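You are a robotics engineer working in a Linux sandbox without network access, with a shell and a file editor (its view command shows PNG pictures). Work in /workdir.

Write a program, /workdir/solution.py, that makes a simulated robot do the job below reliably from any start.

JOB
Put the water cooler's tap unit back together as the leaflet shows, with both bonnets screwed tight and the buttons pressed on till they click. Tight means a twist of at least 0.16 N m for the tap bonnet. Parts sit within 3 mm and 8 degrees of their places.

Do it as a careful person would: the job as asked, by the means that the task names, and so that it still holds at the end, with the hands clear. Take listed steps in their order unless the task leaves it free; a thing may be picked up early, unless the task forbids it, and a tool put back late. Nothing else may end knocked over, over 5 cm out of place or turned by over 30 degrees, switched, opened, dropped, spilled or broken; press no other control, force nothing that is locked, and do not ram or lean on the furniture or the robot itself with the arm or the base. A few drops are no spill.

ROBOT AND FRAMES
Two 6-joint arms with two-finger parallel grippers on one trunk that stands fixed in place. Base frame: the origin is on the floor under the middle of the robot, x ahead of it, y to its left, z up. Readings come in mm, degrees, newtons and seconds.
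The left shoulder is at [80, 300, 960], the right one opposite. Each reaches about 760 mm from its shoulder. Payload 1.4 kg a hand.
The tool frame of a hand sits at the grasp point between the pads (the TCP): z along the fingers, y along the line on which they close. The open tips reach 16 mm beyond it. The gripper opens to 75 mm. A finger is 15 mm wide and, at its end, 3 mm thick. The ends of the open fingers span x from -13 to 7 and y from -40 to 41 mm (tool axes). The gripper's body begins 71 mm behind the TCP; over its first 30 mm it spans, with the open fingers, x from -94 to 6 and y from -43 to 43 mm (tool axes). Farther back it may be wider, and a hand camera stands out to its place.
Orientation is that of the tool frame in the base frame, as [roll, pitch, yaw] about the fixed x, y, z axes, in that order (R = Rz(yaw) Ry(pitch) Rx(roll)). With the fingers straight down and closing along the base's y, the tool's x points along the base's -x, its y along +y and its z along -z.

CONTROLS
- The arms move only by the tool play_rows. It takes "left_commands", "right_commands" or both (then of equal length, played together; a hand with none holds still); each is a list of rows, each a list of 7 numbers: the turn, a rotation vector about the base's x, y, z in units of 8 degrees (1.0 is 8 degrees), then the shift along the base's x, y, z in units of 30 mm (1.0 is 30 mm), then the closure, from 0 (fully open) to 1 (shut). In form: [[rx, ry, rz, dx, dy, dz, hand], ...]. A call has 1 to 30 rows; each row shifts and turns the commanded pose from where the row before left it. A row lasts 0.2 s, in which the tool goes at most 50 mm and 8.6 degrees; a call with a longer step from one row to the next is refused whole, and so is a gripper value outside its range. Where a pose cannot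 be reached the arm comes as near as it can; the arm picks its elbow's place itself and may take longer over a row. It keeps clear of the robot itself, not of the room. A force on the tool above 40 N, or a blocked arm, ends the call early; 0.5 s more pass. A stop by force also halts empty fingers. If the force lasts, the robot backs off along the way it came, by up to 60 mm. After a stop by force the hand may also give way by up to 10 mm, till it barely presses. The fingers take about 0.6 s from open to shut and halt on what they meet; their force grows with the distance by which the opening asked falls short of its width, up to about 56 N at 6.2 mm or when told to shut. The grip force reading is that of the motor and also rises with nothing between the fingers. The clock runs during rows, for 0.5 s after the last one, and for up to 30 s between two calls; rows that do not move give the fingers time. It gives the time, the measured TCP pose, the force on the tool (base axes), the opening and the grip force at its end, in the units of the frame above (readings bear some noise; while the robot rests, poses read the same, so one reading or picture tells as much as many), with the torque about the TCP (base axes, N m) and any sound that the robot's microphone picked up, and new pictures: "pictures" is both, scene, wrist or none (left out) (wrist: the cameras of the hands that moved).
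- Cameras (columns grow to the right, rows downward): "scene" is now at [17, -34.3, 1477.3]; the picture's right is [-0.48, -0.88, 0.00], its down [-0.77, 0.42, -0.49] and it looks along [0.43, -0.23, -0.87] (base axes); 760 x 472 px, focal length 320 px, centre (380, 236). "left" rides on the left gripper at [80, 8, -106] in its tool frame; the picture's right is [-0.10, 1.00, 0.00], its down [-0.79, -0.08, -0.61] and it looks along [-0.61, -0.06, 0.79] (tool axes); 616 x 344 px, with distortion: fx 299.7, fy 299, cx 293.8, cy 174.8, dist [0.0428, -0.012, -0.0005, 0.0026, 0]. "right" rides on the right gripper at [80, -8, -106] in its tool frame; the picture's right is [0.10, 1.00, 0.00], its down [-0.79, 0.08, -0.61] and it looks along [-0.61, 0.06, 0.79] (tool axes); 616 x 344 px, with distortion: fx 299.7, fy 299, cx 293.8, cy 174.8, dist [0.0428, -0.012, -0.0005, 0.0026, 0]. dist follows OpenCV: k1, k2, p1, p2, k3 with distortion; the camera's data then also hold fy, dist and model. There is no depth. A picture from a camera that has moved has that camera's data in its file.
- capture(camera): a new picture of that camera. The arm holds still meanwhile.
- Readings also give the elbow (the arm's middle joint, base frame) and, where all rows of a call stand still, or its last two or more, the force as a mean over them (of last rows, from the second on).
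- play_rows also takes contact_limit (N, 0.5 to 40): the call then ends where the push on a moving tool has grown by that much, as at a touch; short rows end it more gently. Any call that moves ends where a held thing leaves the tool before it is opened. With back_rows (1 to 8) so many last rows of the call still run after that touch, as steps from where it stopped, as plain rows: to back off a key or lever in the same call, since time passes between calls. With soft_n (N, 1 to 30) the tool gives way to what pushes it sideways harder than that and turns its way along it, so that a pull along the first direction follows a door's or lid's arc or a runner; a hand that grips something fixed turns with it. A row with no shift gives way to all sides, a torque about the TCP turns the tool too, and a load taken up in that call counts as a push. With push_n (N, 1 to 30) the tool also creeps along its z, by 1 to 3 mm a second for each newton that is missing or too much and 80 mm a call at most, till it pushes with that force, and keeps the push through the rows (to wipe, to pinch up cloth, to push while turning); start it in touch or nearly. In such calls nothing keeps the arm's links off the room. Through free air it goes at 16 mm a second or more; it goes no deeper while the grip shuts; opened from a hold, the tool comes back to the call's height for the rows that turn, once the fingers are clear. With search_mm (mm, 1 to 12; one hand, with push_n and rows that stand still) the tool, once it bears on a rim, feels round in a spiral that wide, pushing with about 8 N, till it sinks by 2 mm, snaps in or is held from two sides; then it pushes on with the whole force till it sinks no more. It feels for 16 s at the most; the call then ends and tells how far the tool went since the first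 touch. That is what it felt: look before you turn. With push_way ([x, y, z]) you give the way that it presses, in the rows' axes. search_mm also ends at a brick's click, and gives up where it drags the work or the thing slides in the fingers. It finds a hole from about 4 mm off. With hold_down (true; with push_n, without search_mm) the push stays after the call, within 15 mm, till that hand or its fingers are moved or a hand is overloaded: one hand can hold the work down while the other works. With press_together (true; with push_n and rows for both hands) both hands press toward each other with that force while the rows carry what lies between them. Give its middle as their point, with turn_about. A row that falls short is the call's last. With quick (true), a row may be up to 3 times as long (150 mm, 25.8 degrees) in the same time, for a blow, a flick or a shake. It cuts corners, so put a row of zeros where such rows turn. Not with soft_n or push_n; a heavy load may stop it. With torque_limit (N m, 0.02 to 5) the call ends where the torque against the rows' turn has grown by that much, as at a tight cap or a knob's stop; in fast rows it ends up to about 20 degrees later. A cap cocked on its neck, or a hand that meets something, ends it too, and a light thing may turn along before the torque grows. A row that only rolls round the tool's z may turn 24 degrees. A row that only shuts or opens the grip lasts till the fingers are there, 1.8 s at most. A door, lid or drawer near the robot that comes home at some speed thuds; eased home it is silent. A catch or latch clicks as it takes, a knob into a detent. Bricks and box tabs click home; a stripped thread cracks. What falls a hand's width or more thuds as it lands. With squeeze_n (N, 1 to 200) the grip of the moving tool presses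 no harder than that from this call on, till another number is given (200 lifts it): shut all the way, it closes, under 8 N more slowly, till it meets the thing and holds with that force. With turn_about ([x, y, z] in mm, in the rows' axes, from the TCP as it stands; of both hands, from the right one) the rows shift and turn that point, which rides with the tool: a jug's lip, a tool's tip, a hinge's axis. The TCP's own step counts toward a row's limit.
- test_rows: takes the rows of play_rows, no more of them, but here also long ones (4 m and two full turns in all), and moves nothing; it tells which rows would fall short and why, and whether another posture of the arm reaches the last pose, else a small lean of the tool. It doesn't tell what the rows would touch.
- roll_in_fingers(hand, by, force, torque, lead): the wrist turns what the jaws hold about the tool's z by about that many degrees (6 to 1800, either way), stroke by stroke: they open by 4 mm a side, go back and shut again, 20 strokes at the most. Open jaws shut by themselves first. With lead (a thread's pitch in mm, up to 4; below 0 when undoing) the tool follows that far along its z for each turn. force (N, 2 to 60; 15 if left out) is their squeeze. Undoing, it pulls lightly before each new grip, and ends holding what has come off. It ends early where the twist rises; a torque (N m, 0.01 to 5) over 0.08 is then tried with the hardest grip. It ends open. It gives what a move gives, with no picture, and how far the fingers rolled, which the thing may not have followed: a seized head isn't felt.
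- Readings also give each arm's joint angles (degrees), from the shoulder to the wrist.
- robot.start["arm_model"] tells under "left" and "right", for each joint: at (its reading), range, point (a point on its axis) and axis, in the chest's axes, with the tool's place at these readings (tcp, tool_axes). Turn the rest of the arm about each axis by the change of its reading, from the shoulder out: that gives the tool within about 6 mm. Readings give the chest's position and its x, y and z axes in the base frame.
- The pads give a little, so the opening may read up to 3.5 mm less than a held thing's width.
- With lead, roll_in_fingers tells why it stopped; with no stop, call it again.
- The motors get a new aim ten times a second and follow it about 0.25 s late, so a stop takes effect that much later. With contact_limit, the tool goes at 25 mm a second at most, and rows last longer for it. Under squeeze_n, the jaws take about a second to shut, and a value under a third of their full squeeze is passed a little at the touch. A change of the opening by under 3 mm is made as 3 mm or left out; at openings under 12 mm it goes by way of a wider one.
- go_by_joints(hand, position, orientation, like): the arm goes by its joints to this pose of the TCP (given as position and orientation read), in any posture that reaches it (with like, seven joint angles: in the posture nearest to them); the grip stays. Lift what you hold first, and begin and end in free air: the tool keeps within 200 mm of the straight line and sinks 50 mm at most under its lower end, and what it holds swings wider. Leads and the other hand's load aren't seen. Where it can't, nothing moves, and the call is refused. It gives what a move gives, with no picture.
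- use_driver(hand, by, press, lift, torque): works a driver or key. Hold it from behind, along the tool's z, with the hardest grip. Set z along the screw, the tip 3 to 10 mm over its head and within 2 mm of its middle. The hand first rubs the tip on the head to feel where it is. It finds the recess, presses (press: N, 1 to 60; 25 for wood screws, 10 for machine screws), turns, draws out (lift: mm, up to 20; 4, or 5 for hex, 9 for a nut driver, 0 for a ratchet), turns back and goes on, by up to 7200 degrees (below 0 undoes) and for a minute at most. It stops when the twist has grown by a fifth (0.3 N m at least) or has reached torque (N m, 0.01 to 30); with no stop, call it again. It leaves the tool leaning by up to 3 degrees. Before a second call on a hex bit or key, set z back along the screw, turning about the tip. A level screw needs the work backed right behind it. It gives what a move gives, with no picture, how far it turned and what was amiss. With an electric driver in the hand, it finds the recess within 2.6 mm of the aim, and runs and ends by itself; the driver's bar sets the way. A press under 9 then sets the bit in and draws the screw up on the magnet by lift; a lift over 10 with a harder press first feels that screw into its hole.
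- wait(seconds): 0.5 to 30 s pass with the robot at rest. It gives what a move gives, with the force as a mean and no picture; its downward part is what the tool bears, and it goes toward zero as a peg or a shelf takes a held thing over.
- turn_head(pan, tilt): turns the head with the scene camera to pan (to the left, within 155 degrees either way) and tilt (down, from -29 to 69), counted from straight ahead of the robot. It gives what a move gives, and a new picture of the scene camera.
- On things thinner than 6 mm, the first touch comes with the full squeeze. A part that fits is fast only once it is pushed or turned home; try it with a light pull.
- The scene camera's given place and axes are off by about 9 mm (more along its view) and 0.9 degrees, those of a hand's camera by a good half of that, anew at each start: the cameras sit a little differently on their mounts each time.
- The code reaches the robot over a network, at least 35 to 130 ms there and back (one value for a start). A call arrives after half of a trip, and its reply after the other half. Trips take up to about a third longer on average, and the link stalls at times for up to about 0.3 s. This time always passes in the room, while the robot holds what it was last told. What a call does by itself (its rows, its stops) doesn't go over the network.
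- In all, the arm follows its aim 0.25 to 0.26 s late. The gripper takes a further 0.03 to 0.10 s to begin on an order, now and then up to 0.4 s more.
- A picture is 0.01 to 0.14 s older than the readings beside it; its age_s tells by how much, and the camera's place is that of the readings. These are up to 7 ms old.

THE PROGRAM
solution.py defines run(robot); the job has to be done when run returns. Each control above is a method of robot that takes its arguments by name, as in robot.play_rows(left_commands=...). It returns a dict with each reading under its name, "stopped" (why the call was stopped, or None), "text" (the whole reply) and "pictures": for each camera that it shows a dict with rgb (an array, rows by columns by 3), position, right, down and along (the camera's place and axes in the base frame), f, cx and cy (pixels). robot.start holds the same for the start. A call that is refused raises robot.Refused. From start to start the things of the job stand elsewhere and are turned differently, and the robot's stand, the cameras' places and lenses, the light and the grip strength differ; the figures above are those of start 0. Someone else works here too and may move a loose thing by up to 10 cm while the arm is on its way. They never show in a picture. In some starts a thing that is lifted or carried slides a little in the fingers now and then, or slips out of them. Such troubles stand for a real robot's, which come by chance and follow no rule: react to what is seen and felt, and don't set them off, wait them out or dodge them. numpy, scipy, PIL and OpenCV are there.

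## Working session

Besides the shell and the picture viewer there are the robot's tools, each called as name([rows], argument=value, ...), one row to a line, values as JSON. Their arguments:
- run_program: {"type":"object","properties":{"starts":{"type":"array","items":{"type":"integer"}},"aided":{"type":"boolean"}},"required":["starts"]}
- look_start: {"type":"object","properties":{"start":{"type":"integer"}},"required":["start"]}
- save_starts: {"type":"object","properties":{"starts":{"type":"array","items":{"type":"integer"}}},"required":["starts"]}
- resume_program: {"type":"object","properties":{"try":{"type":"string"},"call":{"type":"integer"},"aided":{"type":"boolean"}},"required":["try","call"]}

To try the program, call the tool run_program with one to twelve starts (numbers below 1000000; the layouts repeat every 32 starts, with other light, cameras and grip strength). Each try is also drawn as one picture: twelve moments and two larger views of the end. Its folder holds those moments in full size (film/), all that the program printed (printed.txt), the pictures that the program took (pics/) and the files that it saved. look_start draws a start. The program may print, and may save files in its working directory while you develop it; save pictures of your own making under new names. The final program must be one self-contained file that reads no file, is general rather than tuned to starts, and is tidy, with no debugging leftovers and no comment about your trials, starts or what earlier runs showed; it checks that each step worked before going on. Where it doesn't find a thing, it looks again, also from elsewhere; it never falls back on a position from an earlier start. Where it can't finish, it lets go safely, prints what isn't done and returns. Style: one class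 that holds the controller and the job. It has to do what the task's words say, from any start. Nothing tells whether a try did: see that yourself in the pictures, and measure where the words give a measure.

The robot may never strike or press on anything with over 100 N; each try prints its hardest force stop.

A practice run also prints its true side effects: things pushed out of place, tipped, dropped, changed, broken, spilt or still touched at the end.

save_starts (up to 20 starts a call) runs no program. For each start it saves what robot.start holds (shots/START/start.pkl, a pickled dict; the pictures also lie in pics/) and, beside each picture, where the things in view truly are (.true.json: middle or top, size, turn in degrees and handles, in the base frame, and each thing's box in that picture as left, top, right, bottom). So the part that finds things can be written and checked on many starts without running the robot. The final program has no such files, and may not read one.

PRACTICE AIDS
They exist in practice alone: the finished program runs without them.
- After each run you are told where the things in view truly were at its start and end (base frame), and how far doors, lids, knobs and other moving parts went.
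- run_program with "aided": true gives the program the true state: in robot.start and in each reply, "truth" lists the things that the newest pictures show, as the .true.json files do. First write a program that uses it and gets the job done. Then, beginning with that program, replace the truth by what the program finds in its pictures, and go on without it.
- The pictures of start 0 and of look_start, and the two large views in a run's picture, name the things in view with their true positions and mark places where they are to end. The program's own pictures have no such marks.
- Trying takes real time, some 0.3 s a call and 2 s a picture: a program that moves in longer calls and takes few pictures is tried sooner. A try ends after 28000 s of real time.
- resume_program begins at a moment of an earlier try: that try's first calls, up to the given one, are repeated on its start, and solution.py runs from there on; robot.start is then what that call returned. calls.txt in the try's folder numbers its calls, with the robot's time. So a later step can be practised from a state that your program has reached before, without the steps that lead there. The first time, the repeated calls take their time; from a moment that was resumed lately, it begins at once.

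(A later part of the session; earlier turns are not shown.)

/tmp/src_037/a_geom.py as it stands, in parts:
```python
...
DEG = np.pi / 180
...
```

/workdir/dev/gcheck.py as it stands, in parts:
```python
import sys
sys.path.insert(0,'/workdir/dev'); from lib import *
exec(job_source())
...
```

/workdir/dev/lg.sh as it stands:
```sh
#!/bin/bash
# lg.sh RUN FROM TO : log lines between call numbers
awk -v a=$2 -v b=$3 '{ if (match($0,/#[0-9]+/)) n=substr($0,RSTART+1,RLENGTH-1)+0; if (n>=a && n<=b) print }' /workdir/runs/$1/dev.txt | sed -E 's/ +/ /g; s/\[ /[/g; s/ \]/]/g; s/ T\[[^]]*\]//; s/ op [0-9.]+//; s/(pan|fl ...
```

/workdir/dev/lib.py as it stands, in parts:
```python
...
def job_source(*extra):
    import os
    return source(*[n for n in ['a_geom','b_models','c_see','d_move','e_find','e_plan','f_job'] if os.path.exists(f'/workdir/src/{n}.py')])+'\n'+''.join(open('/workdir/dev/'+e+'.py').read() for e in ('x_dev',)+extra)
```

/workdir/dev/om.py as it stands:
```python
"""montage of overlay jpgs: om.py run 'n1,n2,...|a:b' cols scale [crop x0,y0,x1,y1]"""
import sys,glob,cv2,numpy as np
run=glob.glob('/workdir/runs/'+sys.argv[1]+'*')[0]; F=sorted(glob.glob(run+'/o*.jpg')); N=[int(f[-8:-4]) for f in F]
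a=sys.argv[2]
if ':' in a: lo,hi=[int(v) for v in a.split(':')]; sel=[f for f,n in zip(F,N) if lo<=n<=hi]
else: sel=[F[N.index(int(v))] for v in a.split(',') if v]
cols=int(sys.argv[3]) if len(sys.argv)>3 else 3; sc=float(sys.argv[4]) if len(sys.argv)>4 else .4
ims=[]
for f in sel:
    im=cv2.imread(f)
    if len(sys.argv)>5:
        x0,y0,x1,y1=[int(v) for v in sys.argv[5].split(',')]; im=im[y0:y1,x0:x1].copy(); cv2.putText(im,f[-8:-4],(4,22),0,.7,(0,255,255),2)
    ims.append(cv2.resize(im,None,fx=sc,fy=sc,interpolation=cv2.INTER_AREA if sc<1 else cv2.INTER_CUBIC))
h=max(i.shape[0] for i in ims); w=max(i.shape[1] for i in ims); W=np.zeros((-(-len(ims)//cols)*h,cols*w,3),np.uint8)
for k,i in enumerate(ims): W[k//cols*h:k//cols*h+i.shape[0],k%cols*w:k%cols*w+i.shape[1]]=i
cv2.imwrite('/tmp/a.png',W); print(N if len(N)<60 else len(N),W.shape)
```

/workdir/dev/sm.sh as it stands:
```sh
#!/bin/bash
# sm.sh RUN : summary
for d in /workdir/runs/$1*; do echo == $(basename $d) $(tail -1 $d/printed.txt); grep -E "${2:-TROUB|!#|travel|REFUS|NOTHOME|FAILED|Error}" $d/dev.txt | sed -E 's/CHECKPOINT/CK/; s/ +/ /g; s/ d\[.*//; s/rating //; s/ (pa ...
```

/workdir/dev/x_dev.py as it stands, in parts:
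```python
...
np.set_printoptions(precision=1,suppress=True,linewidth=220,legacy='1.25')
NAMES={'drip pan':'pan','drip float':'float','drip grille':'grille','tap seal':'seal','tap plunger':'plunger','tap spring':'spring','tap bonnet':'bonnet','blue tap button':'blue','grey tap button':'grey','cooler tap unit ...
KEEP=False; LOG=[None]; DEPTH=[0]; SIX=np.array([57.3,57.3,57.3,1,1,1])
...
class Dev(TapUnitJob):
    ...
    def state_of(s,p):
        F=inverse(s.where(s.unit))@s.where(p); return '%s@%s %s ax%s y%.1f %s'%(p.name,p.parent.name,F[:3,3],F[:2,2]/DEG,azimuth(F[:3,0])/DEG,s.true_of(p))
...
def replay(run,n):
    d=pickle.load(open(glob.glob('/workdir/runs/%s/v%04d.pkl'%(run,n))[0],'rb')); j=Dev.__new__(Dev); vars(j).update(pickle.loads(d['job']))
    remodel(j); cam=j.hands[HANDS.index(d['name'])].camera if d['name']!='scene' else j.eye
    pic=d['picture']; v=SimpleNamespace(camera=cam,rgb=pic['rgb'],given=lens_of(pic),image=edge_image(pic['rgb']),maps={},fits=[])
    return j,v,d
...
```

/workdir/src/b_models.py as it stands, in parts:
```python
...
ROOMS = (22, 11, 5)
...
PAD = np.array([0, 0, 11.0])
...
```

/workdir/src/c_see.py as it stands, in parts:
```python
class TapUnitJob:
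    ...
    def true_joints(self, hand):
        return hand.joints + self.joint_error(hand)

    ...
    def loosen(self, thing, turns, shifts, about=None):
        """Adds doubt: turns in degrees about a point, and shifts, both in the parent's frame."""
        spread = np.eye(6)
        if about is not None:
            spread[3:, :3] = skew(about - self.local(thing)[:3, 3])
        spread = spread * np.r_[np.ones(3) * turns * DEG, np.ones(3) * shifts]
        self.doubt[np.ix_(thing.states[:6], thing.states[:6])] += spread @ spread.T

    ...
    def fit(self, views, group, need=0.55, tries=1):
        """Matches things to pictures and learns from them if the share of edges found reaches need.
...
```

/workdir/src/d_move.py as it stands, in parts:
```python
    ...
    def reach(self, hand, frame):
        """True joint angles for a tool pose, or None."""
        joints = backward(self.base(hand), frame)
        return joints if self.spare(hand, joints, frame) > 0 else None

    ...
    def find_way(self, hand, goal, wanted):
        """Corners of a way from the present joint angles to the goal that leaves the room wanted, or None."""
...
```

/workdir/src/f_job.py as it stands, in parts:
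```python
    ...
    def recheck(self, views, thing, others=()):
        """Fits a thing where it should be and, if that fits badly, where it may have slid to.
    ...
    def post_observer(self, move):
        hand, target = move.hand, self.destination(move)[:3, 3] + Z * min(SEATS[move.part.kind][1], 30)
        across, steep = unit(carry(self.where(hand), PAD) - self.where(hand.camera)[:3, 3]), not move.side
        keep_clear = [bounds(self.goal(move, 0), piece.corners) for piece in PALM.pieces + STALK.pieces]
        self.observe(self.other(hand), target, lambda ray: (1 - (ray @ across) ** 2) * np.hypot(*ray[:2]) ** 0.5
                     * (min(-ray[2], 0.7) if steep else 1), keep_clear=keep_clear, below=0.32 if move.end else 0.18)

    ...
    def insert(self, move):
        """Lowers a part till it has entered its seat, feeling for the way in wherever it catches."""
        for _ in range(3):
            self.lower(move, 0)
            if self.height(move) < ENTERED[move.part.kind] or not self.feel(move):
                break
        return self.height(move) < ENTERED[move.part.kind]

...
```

```bash
cd /workdir; bash dev/lg.sh 038_start19 0 190 170 | sed -n 1,90p
```

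```text
 CHECKPOINT pan0 call 0 t 0.0 cpu 1
 > calibrate #3
 > calibrate #8
 locate 9 blue button [(2.9, [409.0, 141.0, 748.0])]
 locate 9 seal [(2.7, [413.0, -362.0, 751.0]), (2.1, [280.0, 261.0, 751.0])]
 locate 9 seal [(2.1, [280.0, 261.0, 751.0]), (1.0, [239.0, 1.0, 751.0])]
 locate 9 float [(2.6, [238.0, 3.0, 752.0]), (0.6, [395.0, 195.0, 752.0])]
 locate 9 grille [(2.2, [233.0, -125.0, 754.0]), (1.0, [234.0, -88.0, 754.0])]
 locate 9 pan [(2.0, [240.0, 137.0, 752.0]), (0.9, [172.0, -141.0, 752.0])]
 locate 9 bonnet [(2.5, [385.0, 317.0, 757.0]), (2.3, [322.0, -387.0, 757.0])]
 confirm True ['0.99', '0.99', '0.99', '0.99', '0.88', '0.56'] @mat [3.3 357.2 17.4] ax[-24.2 -51.9] y-115.0 d[-0.4 0.9 0.4] t90
 locate 10 bonnet [(2.3, [322.0, -387.0, 757.0]), (0.6, [169.0, -131.0, 757.0])]
 confirm True ['0.99', '0.99', '0.99', '0.81', '0.79', '0.55'] @mat [-77.8 -389.5 17.4] ax[17.3 54.6] y72.4 d[-1.8 0.7 0.4] t90
 locate 11 plunger [(3.0, [395.0, 195.0, 766.0]), (0.7, [163.0, -129.0, 766.0])]
 locate 11 plunger [(0.9, [463.0, -244.0, 766.0]), (0.8, [163.0, -138.0, 766.0])]
 confirm False ['0.39', '0.35', '0.33'] @mat [70.8 -224.4 0.] ax[0. 0.] y-0.0 d[53. -43. 19.5] t98
 confirm False ['0.34', '0.25', '0.21'] @mat [-229.3 -118.3 0.] ax[0. 0.] y0.0 d[-247.1 63.2 19.5] t98
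 locate 13 grey button [(2.2, [464.0, -241.0, 748.0]), (0.6, [345.0, -411.0, 748.0])]
 locate 13 spring [(2.6, [425.0, -149.0, 749.0]), (2.5, [326.0, -178.0, 749.0])]
 locate 13 spring [(2.5, [326.0, -178.0, 749.0]), (0.6, [162.0, 110.0, 749.0])]
 > hunt #41
 locate 16 plunger [(1.9, [410.0, -201.0, 747.0]), (0.5, [343.0, -404.0, 766.0])]
 confirm True ['0.90', '0.90', '0.87', '0.86', '0.63', '0.39'] @mat [24.9 -206.3 10.6] ax[-16.6 54.3] y-73.0 d[-0.6 0.1 -0.1] t98
 PLAN pan 0 right grasp 33 lean 0 rating 18.4 to [-1.4 0. 21.2] [-0.3 -0. 1.] 1s
 > take #50
 #54 R un92 pa88 @mat [-154.4 156.3 -0.1] ax[0. 0.] y69.9 d[-4.1 1. -0.1] t0
 settle 1 [0.8 0.4 0.1 0.7 1.2 1.4] 
 #57 R un93 pa83 @mat [-154.1 157.6 -0.2] ax[0. 0.] y70.0 d[-3.8 2.2 -0.2] t0
 settle 2 [0.3 0.1 -0.4 0.2 -0.6 1.7] 
 #61 R un90 pa80 @mat [-153.5 157.3 -0.3] ax[0. 0.] y70.0 d[-3.2 1.9 -0.3] t0
 settle 3 [0.2 0.5 -0.6 0. -0.5 -0.3] 
 #68 R un86 pa68 @right [-153. 153.7 33.] ax[-1.2 1.9] y-109.4 d[-2.9 1.7 0.] t1
 > mate #68
 travel right 22 NONE [359.6 41.3 807.8] 7s
 travel right 11 9 [359.6 41.3 807.8] 4s
 #79 R un68 un84 pa52 pa94 @right [-0.6 -2.7 54.4] ax[-18.2 4.3] y1.3 d[1.1 1.1 -1.2] t18
 #82 L R un86 pa93 @right [7.3 1.7 42.2] ax[-17.8 1.6] y1.2 d[1.1 1.1 -1.4] t17
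 settle 4 [-0.1 -1.3 -0. 0.4 -0.3 0.8] 
 #88 L R un92 pa95 @right [3.8 -1.6 32.4] ax[-16.6 2.5] y1.7 d[0.9 0.9 -1.1] t15
 settle 1 [-0.2 -1.2 0.2 -0.4 0.1 0.5] 
 #91 L R un92 pa95 @right [4.3 -0.8 33.6] ax[-16.7 2.4] y1.5 d[1.3 0.8 -1.] t15
 settle 1 [0.1 -1.3 0. -0.2 0.6 0.5] 
 #94 L R un90 pa93 @right [4.4 -1.7 34.4] ax[-16.6 2.6] y1.6 d[0.4 0.9 -1.1] t15
 settle 2 [-0.3 -1.5 0. -0.1 -0.3 -0.2] 
 #98 L R un92 pa93 @right [4.4 -0.9 34.3] ax[-16.3 2.3] y1.4 d[0.5 0.5 -1.2] t15
 settle 6 [-0.1 -1.8 -0. 0.3 -0.9 0.3] 
 > slot_in #104
 nudge #105 [-0.5 -1.1 -0. -1.6 -3.1 -3.2] h 7.4 F[-0.1 -0.1 -0.6]
 nudge #106 [-0.5 -1. -0. -1.3 -2.6 -3.] h 5.9 F[-0.3 -0.6 -0.3]
 nudge #107 [-0.6 -1. -0. -1. -2.5 -3.2] h 4.6 F[-0.2 0.7 -0.7]
 nudge #108 [0.2 -1.3 -0.1 0.3 0.2 1.8] h -1.7 F[-0.7 -0.2 -1.4]
 nudge #109 [-0.4 -0.1 -0.1 -1. -0.1 -1.5] h 0.5 F[-0.8 -1.5 -1.3]
 nudge #110 [0.5 -0.4 -0.2 0.3 -0.1 -0.1] h -0.9 F[0.4 -0.7 -1.3]
 settle 1 [0.5 -0.4 -0.1 0. 0. -0.5] FAIL
 nudge #112 [1.5 -2.6 -0.2 -0.6 0. -0.4] h -0.6 F[0.3 0.6 -1.]
 settle 1 [0.2 -1.7 -0.1 -0.8 0. -0.1] 
 > tuck #114
 #116 L R un99 pa93 @right [6.4 1.7 18.9] ax[-16.2 -0.] y0.9 d[0.5 0.7 -0.6] t14
 settle 2 [0.1 -3.2 -0. -1.6 0.5 0.3] FAIL
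 #120 L R un91 pa94 @right [-0.1 -0.1 20.1] ax[-14.6 0.1] y0.2 d[0.4 0.9 -1.3] t13
 settle 2 [-0.2 -4. -0.4 -1.9 -2.4 -2.5] FAIL
 #124 L R un93 pa95 @right [-0.4 4.5 22.6] ax[-14. -0.8] y0.4 d[1.2 0.4 -0.7] t12
 NOTHOME pan behind [-0.6 1.1] above [4.5 2.6] 
 #127 L R un89 pa82 @right [1.2 6.5 28.7] ax[-14. -1.] y0.5 d[0.8 0.3 -1.7] t12
 !#129 stopped in row 1 (right hand): the held thing left the tool; the commanded pose is now the measured one
 settle 2 [0.1 -0.2 -0.2 -1.8 -1.3 -4.] FAIL
 #131 L R un88 pa33 pa79 @right [11.2 -0.1 15.2] ax[-16.1 1.3] y0.1 d[-1.7 0.2 -0.3] t7
 settle 4 [0.3 -0.7 -0.3 0.3 0.2 -1.4] 
 #137 L R un87 pa39 pa57 @right [6. -1.3 27.6] ax[-17.1 -0.3] y1.8 d[-7.1 -1.4 12.1] t7
 settle 2 [0.1 0.3 -0.1 -0.1 -0.4 -0.6] 
 #141 L R un89 pa46 pa69 @right [9.4 -1.3 19.3] ax[-17.8 -1.8] y1.5 d[-3.8 -1.7 3.7] t7
 settle 4 [-0.1 0.1 -0.1 0.7 -0.3 -0.1] 
 #147 L R un91 pa44 pa69 @right [4.7 0.8 26.4] ax[-17.7 -1.] y1.2 d[-8.5 0.6 10.8] t7
 settle 4 [-0.4 -0.2 -0.2 -0.2 0. 0.3] 
 > slot_in #151
 nudge #152 [-0.1 -0.3 -0.1 0.3 1.5 0.8] h 3.4 F[-0.7 -0.8 0.3]
 TROUBLE #152 the pan slipped out
 > hunt #152
 locate 4 pan [(0.9, [511.0, 281.0, 752.0]), (0.8, [511.0, 222.0, 752.0])]
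 confirm False [] @mat [120.8 308. 0.] ax[0. 0.] y-0.1 d[110. 308.7 -15.] t7
 confirm True [] @mat [120.5 234.8 0.] ax[0. 0.] y-0.0 d[109.8 235.6 -15.] t7
 PLAN pan 0 left grasp 6 lean 45 rating 15.3 to [-1.4 0. 21.2] [-0.3 0. 1.] 1s
 > take #171
 #174 L pa42 pa38 @mat [120.5 234.7 -0.] ax[0. 0.] y-0.0 d[109.8 235.4 -15.] t7
 #176 L pa59 pa60 @mat [120.3 234.7 -0.] ax[0. 0.] y-0.0 d[109.7 235.4 -15.] t7
 #178 L un99 pa65 @mat [120.2 234.9 0.] ax[0. 0.] y-0.0 d[109.6 235.5 -15.] t7
 settle 3 [-0.1 0.4 -0.2 0.9 -0.1 -0.5] 
 TROUBLE #184 the fingers missed the pan
 PLAN pan 0 left grasp 6 lean 45 rating 14.5 to [-1.4 0. 21.2] [-0.3 0. 1.] 1s
 > take #187
```

```bash
cd /workdir && export OMP_NUM_THREADS=1 OPENBLAS_NUM_THREADS=1 && ls runs/038_start19/v00[789]*.pkl | tr '\n' ' '; bash dev/sm.sh 038 ; cat > /tmp/t.py <<'E'
import sys
sys.path.insert(0,'/workdir/dev'); from lib import *
exec(job_source())
def log(*a): print(*a)
j,v,d=replay('038_start19',79)
h=j.hands[1]; m=h.move; L=j.hands[0]
print(j.true_joints(L)/DEG, j.true_joints(h)/DEG, j.state[L.states[:6]]/DEG)
class R: n=0; log=[]; lags=[]
j.robot=R
def tr(hand,frame,rooms=ROOMS):
    g=j.reach(hand,frame); w=[j.find_way(hand,g,r) is not None for r in rooms]; print('travel',frame[:3,3],g/DEG,w); return any(w)
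j.travel=tr
j.post_observer(m)
E
python3 /tmp/t.py; rm -f /tmp/a.png; python3 dev/om.py 038_start19 81,82,123,124 2 0.6
```

```text
runs/038_start19/v0079.pkl runs/038_start19/v0081.pkl runs/038_start19/v0082.pkl runs/038_start19/v0087.pkl runs/038_start19/v0088.pkl runs/038_start19/v0090.pkl runs/038_start19/v0091.pkl runs/038_start19/v0093.pkl runs/038_start19/v0094.pkl runs/038_start19/v0097.pkl runs/038_start19/v0098.pkl == 038_start12 calls 1313 cpu 139
 TROUBLE #49 the pan has moved
 TROUBLE #55 the pan has moved
 NOTHOME float behind [0.2 0.4] above [2.1 2.3]
 NOTHOME grille behind [1.5 1.2] above [4.3 3.3]
 !#896 stopped in row 8 (left hand): the torque grew by the amount asked; the commanded pose is now the measur
 !#907 stopped in row 3 (left hand): the torque grew by the amount asked; the commanded pose is now the measur
 !#1174 stopped in row 25 (left hand): the torque grew by the amount asked; the commanded pose is now the meas
 !#1185 stopped in row 3 (left hand): the torque grew by the amount asked; the commanded pose is now the measu
 !#1249 heard: snap
 !#1303 heard: snap
== 038_start14 calls 1300 cpu 150
 TROUBLE #297 the seal has moved
 TROUBLE #301 the seal has moved
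 travel right 22 NONE [ 537.7 -72.5 1014.8] 5s
 travel right 11 3 [ 537.7 -72.5 1014.8] 0s
 !#798 stopped in row 8 (right hand): the torque grew by the amount asked; the commanded pose is now the measu
 !#809 stopped in row 3 (right hand): the torque grew by the amount asked; the commanded pose is now the measu
 NOTHOME bonnet behind [2.8 2.6] above [9.9 9.9]
 !#1176 stopped in row 24 (left hand): the torque grew by the amount asked; the commanded pose is now the meas
 !#1185 stopped in row 3 (left hand): the torque grew by the amount asked; the commanded pose is now the measu
 !#1250 heard: snap
 !#1291 heard: snap
== 038_start16 calls 1221 cpu 140
 travel right 22 NONE [510.9 37. 808.3] 6s
 travel right 11 1 [510.9 37. 808.3] 0s
 NOTHOME float behind [-2.3 -2.5] above [4.8 4.7]
 TROUBLE #578 the bonnet has moved
 TROUBLE #585 the bonnet has moved
 !#731 stopped in row 21 (left hand): the torque grew by the amount asked; the commanded pose is now the measu
 !#849 stopped in row 15 (left hand): the torque grew by the amount asked; the commanded pose is now the measu
 !#858 stopped in row 4 (left hand): the torque grew by the amount asked; the commanded pose is now the measur
 !#1074 stopped in row 30 (left hand): the torque grew by the amount asked; the commanded pose is now the meas
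 !#1083 stopped in row 4 (left hand): the torque grew by the amount asked; the commanded pose is now the measu
 !#1103 stopped in row 6 (right hand): the held thing left the tool; the commanded pose is now the measured on
 TROUBLE #1105 the blue button slipped out
 !#1148 heard: snap
 !#1212 heard: snap
== 038_start19 calls 775 cpu 277
 travel right 22 NONE [359.6 41.3 807.8] 7s
 travel right 11 9 [359.6 41.3 807.8] 4s
 NOTHOME pan behind [-0.6 1.1] above [4.5 2.6] 
 !#129 stopped in row 1 (right hand): the held thing left the tool; the commanded pose is now the measured one
 TROUBLE #152 the pan slipped out
 TROUBLE #184 the fingers missed the pan
 TROUBLE #201 the fingers missed the pan
 TROUBLE #231 the fingers missed the pan
 TROUBLE #267 the pan has moved
 TROUBLE #343 the pan is not to be seen
 TROUBLE #359 the pan has moved
 TROUBLE #447 the pan has moved
 TROUBLE #462 the fingers missed the pan
 TROUBLE #529 the pan is not to be seen
 TROUBLE #586 the fingers missed the pan
 TROUBLE #614 the fingers missed the pan
 TROUBLE #688 the pan is not to be seen
 TROUBLE #774 the pan is not to be seen
 FAILED pan 0
== 038_start20 calls 1466 cpu 171
 NOTHOME pan behind [ 0.5 -0. ] above [4.5 4.4] 
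 NOTHOME pan behind [0.1 0.2] above [5.2 3.1] 
 NOTHOME pan behind [0.1 0.9] above [3.9 3.4] 
 NOTHOME pan behind [-0.7 -0.5] above [4.7 3.4] 
 TROUBLE #193 the pan did not go home
 TROUBLE #538 the hand did not reach the seal
 TROUBLE #793 the hand did not reach the spring
 !#1094 stopped in row 29 (left hand): the torque grew by the amount asked; the commanded pose is now the meas
 !#1105 stopped in row 11 (left hand): the torque grew by the amount asked; the commanded pose is now the meas
 !#1362 stopped in row 11 (left hand): the torque grew by the amount asked; the commanded pose is now the meas
 !#1372 stopped in row 11 (left hand): the torque grew by the amount asked; the commanded pose is now the meas
 !#1415 heard: snap
 !#1457 heard: snap
[41.1  3.7 87.6 76.2  0.7 -0.8] [ 59.2  48.7  77.   47.6  16.1 -32.1] [ 0.6  0.1  0.1  3.6  0.9 -1.4]
284 (826, 1478, 3)
```

View /tmp/a.png

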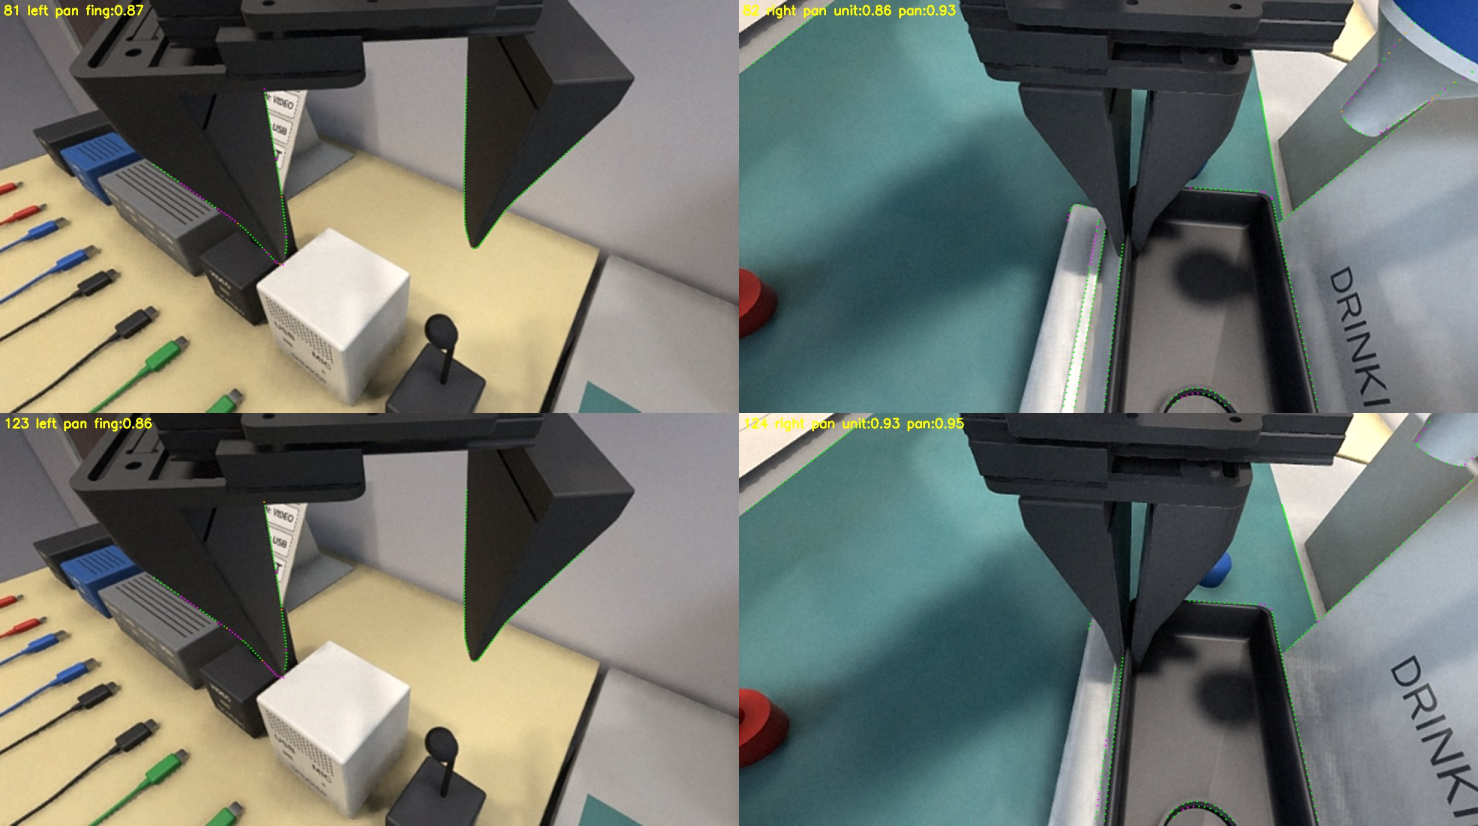

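```bash
cd /workdir && bash dev/lg.sh 038_start20 60 290 150 | grep -vE "^ ?settle|nudge|slot_in" | cut -c1-140; for d in runs/03[1-8]*; do echo -n "$(basename $d) $(grep -cE '#[0-9]+ (L +R |L [a-z0-9 ]*R +[a-z ]*@)' $d/dev.txt); "; done
```

```text
 > tuck #70
 #72 L un91 pa51 pa45 R un96 pa48 pa52 @right [2.2 2.5 22.8] ax[-18.6 0.1] y0.1 d[0.8 2.5 1.2] t19
 #76 L un89 pa47 pa55 R un97 pa50 pa51 @right [-0.9 1.9 25.5] ax[-18. 0.] y-0.2 d[0.8 2.9 0.9] t18
 NOTHOME pan behind [0.5 -0.] above [4.5 4.4] 
 #79 L un91 pa43 pa58 R un93 pa54 pa51 @right [-1.7 2.6 34.8] ax[-18.3 0.] y-0.2 d[1. 2.6 1.2] t19
 #84 L un91 pa46 pa48 R un95 pa55 pa55 @right [0.9 -2.1 35.3] ax[-19.2 2.5] y1.2 d[0.4 2.4 0.6] t20
 #88 L un93 pa46 pa48 R un95 pa51 pa53 @right [-0.1 -3.4 34.1] ax[-18.9 2.8] y1.0 d[0.4 2.1 0.4] t20
 #98 L un91 pa51 pa52 R un95 pa46 pa58 @right [-0.9 -5. 33.8] ax[-18.8 3.1] y1.4 d[0.6 2.6 1.1] t20
 #102 L un91 pa54 pa52 R un94 pa52 pa57 @right [0.7 -3.8 35.3] ax[-19.1 2.8] y1.0 d[0.2 1.8 0.6] t20
 > tuck #118
 #120 L un91 pa45 pa45 R un97 pa51 pa52 @right [2. 1.9 22.4] ax[-17. -0.3] y0.8 d[1. 1.8 0.9] t18
 #124 L un91 pa48 pa48 R un99 pa49 pa56 @right [-0.8 2.1 24.5] ax[-16.6 -0.7] y-0.2 d[1.2 3. 1.] t18
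 NOTHOME pan behind [0.1 0.2] above [5.2 3.1] 
 #127 L un90 pa46 pa51 R un96 pa50 pa51 @right [-2.5 1.4 32.3] ax[-16.8 -0.8] y-0.2 d[0.5 3.3 0.8] t18
 #134 L un91 pa50 pa46 R un97 pa49 pa54 @right [-0.1 -3.9 34.4] ax[-17.2 2.8] y1.5 d[0.7 2.6 0.8] t18
 #138 L un91 pa44 pa38 R un96 pa54 pa51 @right [0.8 -3.9 35.2] ax[-17.6 2.8] y1.4 d[0.6 2.7 0.6] t19
 #145 L un91 pa48 pa47 R un96 pa52 pa54 @right [1.7 -3.2 35.4] ax[-17.9 2.7] y1.2 d[0.5 2.3 0.8] t19
 #150 L un94 pa35 pa41 R un97 pa58 pa53 @right [0.9 -0.5 34.8] ax[-17.9 2.3] y1.0 d[0.6 4. 0.2] t19
 > tuck #163
 #165 L un90 pa52 pa58 R un96 pa48 pa52 @right [-0.1 2.2 22.9] ax[-18.6 -0.3] y0.7 d[0.5 3.2 0.2] t20
 #169 L un89 pa53 pa51 R un96 pa49 pa53 @right [-0.7 1.9 24.7] ax[-18.1 -0.3] y0.2 d[1. 2.8 1.1] t19
 NOTHOME pan behind [0.1 0.9] above [3.9 3.4] 
 #172 L un92 pa32 pa47 R un91 pa51 pa55 @right [-0.3 2.9 34.3] ax[-18.2 -0.5] y-0.1 d[0.4 3.8 0.7] t19
 #175 L un93 pa37 pa54 R un96 pa59 pa54 @right [1.8 -2.6 35.2] ax[-18.2 2.9] y1.4 d[0.5 4. -0.5] t20
 > tuck #186
 #188 L un89 pa52 pa49 R un95 pa54 pa51 @right [0.4 2.8 22.1] ax[-18.3 -0.1] y0.7 d[1.1 2.8 0.5] t20
 #192 L un90 pa56 pa61 R un96 pa47 pa52 @right [-1.8 1.6 25.] ax[-17.8 -0.5] y-0.1 d[1. 2.5 0.4] t19
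 NOTHOME pan behind [-0.7 -0.5] above [4.7 3.4] 
 TROUBLE #193 the pan did not go home
 > lay_down #195
 #197 R un97 pa48 pa49 @right [-118.8 132.4 42.9] ax[-0.6 0.4] y-0.2 d[3.3 4.5 3.9] t2
 #199 R un99 pa48 pa50 @right [-123.3 132.3 7.7] ax[0.1 0.6] y-0.2 d[0.9 4.5 0.7] t1
 #206 R un99 pa61 @mat [-121.4 134.5 -0.3] ax[0. 0.] y0.9 d[2.8 3.5 -0.3] t0
 PLAN pan 0 right grasp 17 lean 20 rating 18.4 to [-1.4 0. 21.2] [-0.3 -0. 1.] 1s
 > take #208
 #212 R un98 pa48 pa73 @mat [-123.6 132.9 -0.1] ax[0.2 1.1] y-0.2 d[0.7 2.2 -0.1] t0
 #217 R un95 pa65 @mat [-123.6 133.1 -0.3] ax[0.4 0.9] y-0.2 d[0.7 2.4 -0.3] t0
 #220 R un96 pa66 @mat [-123.7 133.3 -0.5] ax[0.4 0.7] y-0.2 d[0.6 2.6 -0.5] t0
 #229 R un96 pa76 @right [-127.2 121.9 35.2] ax[1.7 1.6] y-1.0 d[0.4 3.4 0.2] t2
 > mate #229
 #231 R un85 pa73 @right [1.2 1.1 53.8] ax[-17.1 -2.5] y-1.5 d[0.2 1.6 -0.7] t18
 #235 L un88 pa43 R un84 pa73 @right [0.5 1.1 34.6] ax[-17.3 -1.9] y-1.9 d[0.3 2.7 -1.] t18
 #239 L un88 pa41 pa51 R un94 pa72 pa73 @right [1.1 1.9 33.1] ax[-18. -1.8] y-1.5 d[0.8 2.6 -0.5] t18
 #244 L un86 pa42 pa49 R un90 pa70 pa68 @right [0.2 0.8 33.9] ax[-18.4 -1.8] y-1.3 d[0.9 2.4 -0.8] t19
 #250 L un88 pa44 pa57 R un91 pa69 pa71 @right [0.5 0.8 35.2] ax[-18.5 -2.8] y-1.8 d[0.2 2.3 -1.5] t19
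 #256 L un85 pa44 R un88 pa72 @right [0.6 1.5 35.2] ax[-18.9 -3.] y-1.6 d[0.1 1.8 -0.5] t20
 > tuck #270
 #272 L un84 pa50 R un92 pa74 @right [-0.5 1.3 22.8] ax[-20.5 0.2] y-0.6 d[0.7 2.4 -1.] t21
 #276 L un91 pa64 R un89 pa70 @right [-1.2 1.2 22.4] ax[-20.8 0.5] y-0.1 d[1. 2.3 -1.4] t21
 HOME pan behind [0.8 0.1] above [-0.7 0.6] 
 > leave_seated #276
 #280 L un89 pa59 R un79 pa71 @unit [-0. -0.1 11.9] ax[-0.3 0.9] y-0.0 d[1.4 0.1 -0.1] t0
 INSTALLED pan 0
 CHECKPOINT float0 call 280 t 369.2 cpu 58
 PLAN float 0 left grasp 6 lean 48 rating 17.8 to [-0.3 0. 18.7] [-0.2 -0. 1.] 2s
 > take #284
 #288 L un91 fl94 @mat [-52.7 -374.4 0.1] ax[0. 0.] y0.1 d[-0.8 0.6 -0.1] t0
031_start64 0; 031_start66 0; 031_start68 0; 031_start71 0; 031_start74 15; 032_start68 0; 032_start69 0; 032_start71 0; 032_start74 5; 032_start77 0; 033_start69 0; 033_start71 0; 033_start77 38; 033_start89 0; 033_start92 0; 034_start102 0; 034_start105 0; 034_start107 0; 034_start97 0; 034_start99 0; 035_start99 ; 036_start99 ; 037_start99 ; 038_start12 0; 038_start14 0; 038_start16 0; 038_start19 13; 038_start20 0; grep: runs/035_start99/dev.txt: No such file or directory
grep: runs/036_start99/dev.txt: No such file or directory
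grep: runs/037_start99/dev.txt: No such file or directory
```

```bash
cd /workdir && bash dev/lg.sh 038_start20 30 70 150 | grep -vE "^ ?settle|nudge|slot_in|locate" | cut -c1-140 | tail -12; rm -f /tmp/a.png; python3 dev/om.py 038_start20 71,72 1 1.0
```

```text
 > take #38
 #42 R un99 pa74 @mat [-121.9 133.4 0.] ax[0. 0.] y-0.1 d[0.3 3.7 0.] t0
 #44 R un99 pa63 @mat [-121.9 133.5 -0.1] ax[0. 0.] y0.0 d[0.3 3.9 -0.1] t0
 #46 R un99 pa62 @mat [-122. 133.9 -0.2] ax[0. 0.] y0.0 d[0.1 4.3 -0.2] t0
 #52 R un99 pa41 pa47 @right [-126. 110. 26.7] ax[1.5 4.1] y0.0 d[2.5 2.3 1.7] t3
 > mate #52
 #54 R un92 pa52 pa56 @right [-1.8 -3.9 50.7] ax[-17. 2.6] y1.2 d[0.1 1.6 0.2] t17
 #58 L un90 pa43 pa45 R un95 pa51 pa49 @right [2.2 -3.1 38.5] ax[-17.7 2.7] y0.8 d[1. 2.5 0.9] t18
 > tuck #70
349 (1376, 1232, 3)
```

View /tmp/a.png

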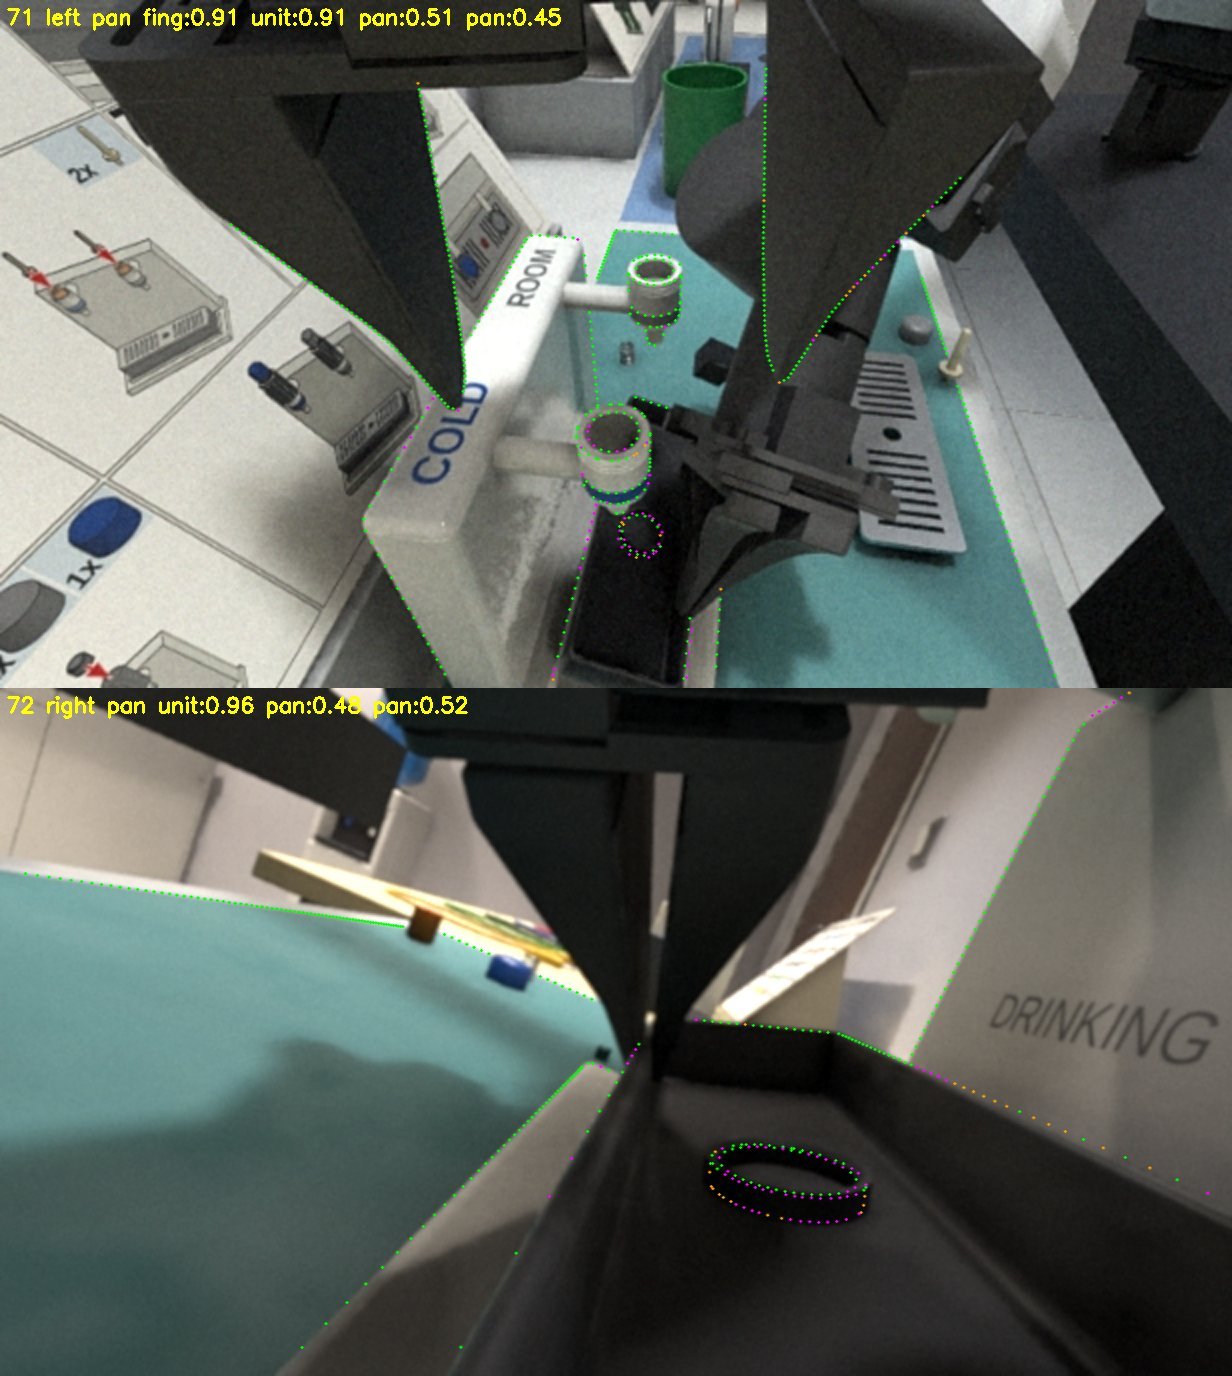

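```bash
cd /workdir && export OMP_NUM_THREADS=1 OPENBLAS_NUM_THREADS=1 && cat > /tmp/t.py <<'E'
import sys
sys.path.insert(0,'/workdir/dev'); from lib import *
exec(job_source())
def log(*a): print(*a)
run='038_start20'
for a,b in((41,42),(51,52),(71,72)):
  j,v,d=replay(run,b)
  class R: truth=d['truth']
  j.robot=R; V=[v]
  if a==71:
    _,w,_=replay(run,a); w.camera=j.hands[0].camera; V=[w,v]
  j.recheck([v],j.unit,[j.mat]); p=[p for p in j.parts if p.kind=='pan'][0]; S,D=j.state.copy(),j.doubt.copy()
  print([t for t in d['truth'] if t['name']=='drip pan'][0])
  for k,(t,s) in enumerate([((0,0,0),0),((2,8,2),(4,.4,4)),((4,8,4),(4,1,4)),((4,4,4),(4,4,4))]):
    for tries in (2,9):
      j.state,j.doubt=S.copy(),D.copy(); j.loosen(p,t,s,PAD if p.parent.arm else None); r=j.fit(V,[p],0,tries); print(b,k,tries,'%.2f'%r,j.state_of(p),'size %.2f'%j.state[p.states[6]])
E
python3 /tmp/t.py; rm -f /tmp/a.png; python3 dev/om.py 038_start20 42,44,46,52 2 0.6
```

```text
{'name': 'drip pan', 'centre': [321.0, 211.0, 752.0], 'size': [170.0, 58.0, 24.0], 'yaw': -90.0, 'tilt': 0, 'foot_top_z': [740.0, 764.0]}
42 0 2 0.76 pan@mat [-121.9  133.3    0. ] ax[0. 0.] y-0.1 d[0.3 3.6 0. ] t0 size -0.04
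42 0 9 0.77 pan@mat [-121.9  133.4    0. ] ax[0. 0.] y-0.1 d[0.3 3.8 0. ] t0 size -0.05
42 1 2 0.78 pan@mat [-121.8  133.1    0.3] ax[-0.5  1.3] y-0.2 d[0.4 3.7 0.3] t0 size -0.04
42 1 9 0.84 pan@mat [-121.7  133.2    0.3] ax[-0.7  1.4] y-0.1 d[0.5 3.9 0.3] t0 size -0.04
42 2 2 0.78 pan@mat [-121.8  133.2    0.3] ax[-0.5  1.3] y-0.2 d[0.4 3.8 0.3] t0 size -0.03
42 2 9 0.84 pan@mat [-121.7  133.3    0.5] ax[-0.7  1.6] y-0.1 d[0.5 4.  0.5] t0 size -0.04
42 3 2 0.84 pan@mat [-121.7  133.7    0.1] ax[-0.7  1.3] y-0.2 d[0.4 4.3 0.1] t0 size -0.01
42 3 9 0.84 pan@mat [-121.7  133.7    0.1] ax[-0.7  1.3] y-0.2 d[0.4 4.3 0.1] t0 size -0.01
{'name': 'drip pan', 'centre': [315.0, 190.0, 777.0], 'size': [170.0, 58.0, 24.0], 'yaw': -91.0, 'tilt': 3, 'foot_top_z': [760.0, 793.0]}
52 0 2 0.42 pan@right [-126.1  110.1   26.7] ax[1.7 4. ] y-0.0 d[2.4 2.4 1.6] t3 size -0.01
52 0 9 0.43 pan@right [-126.2  110.4   26.6] ax[1.8 3.8] y-0.1 d[2.3 2.6 1.5] t3 size -0.03
52 1 2 0.47 pan@right [-126.6  112.3   25.7] ax[2.1 2.9] y-0.5 d[2.  4.3 0.6] t3 size -0.00
52 1 9 0.48 pan@right [-126.6  112.2   25.7] ax[2.2 2.9] y-0.5 d[2.  4.3 0.7] t3 size -0.00
52 2 2 0.48 pan@right [-126.6  111.7   25.9] ax[2.5 2.9] y-0.5 d[2.  3.7 0.8] t3 size -0.01
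52 2 9 0.48 pan@right [-126.6  111.7   25.9] ax[2.5 2.9] y-0.5 d[2.  3.7 0.8] t3 size -0.01
52 3 2 0.47 pan@right [-126.7  112.1   25.8] ax[2.4 3. ] y-0.4 d[1.9 4.2 0.7] t3 size -0.01
52 3 9 0.48 pan@right [-126.7  111.7   25.9] ax[2.7 3.1] y-0.4 d[2.  3.8 0.8] t3 size -0.01
{'name': 'drip pan', 'centre': [441.0, 80.0, 773.0], 'size': [170.0, 58.0, 24.0], 'yaw': -90.0, 'tilt': 19, 'foot_top_z': [752.0, 795.0]}
72 0 2 0.49 pan@right [ 2.3  2.3 22.9] ax[-18.7   0.2] y0.1 d[0.9 2.3 1.3] t19 size 0.05
72 0 9 0.52 pan@right [ 2.3  2.5 22.9] ax[-18.7   0.1] y0.1 d[0.9 2.5 1.2] t19 size 0.05
72 1 2 0.50 pan@right [ 2.1  2.  22.8] ax[-18.1   0.1] y-0.1 d[0.8 2.  1.2] t19 size 0.02
72 1 9 0.52 pan@right [ 1.8  1.2 22.9] ax[-16.6  -0.5] y-0.1 d[0.8 1.1 1.4] t19 size -0.02
72 2 2 0.52 pan@right [ 1.6  1.1 22.9] ax[-16.1  -0.5] y-0.1 d[0.8 0.9 1.4] t19 size -0.01
72 2 9 0.54 pan@right [ 1.7  1.  22.9] ax[-16.4  -0.5] y-0.3 d[0.7 0.9 1.4] t19 size -0.00
72 3 2 0.51 pan@right [ 2.1  1.9 22.9] ax[-17.8   0. ] y-0.0 d[0.9 1.9 1.3] t19 size 0.03
72 3 9 0.53 pan@right [ 1.3  0.6 22.9] ax[-15.6  -0.6] y0.1 d[0.5 0.5 1.4] t19 size -0.04
349 (826, 1478, 3)
```

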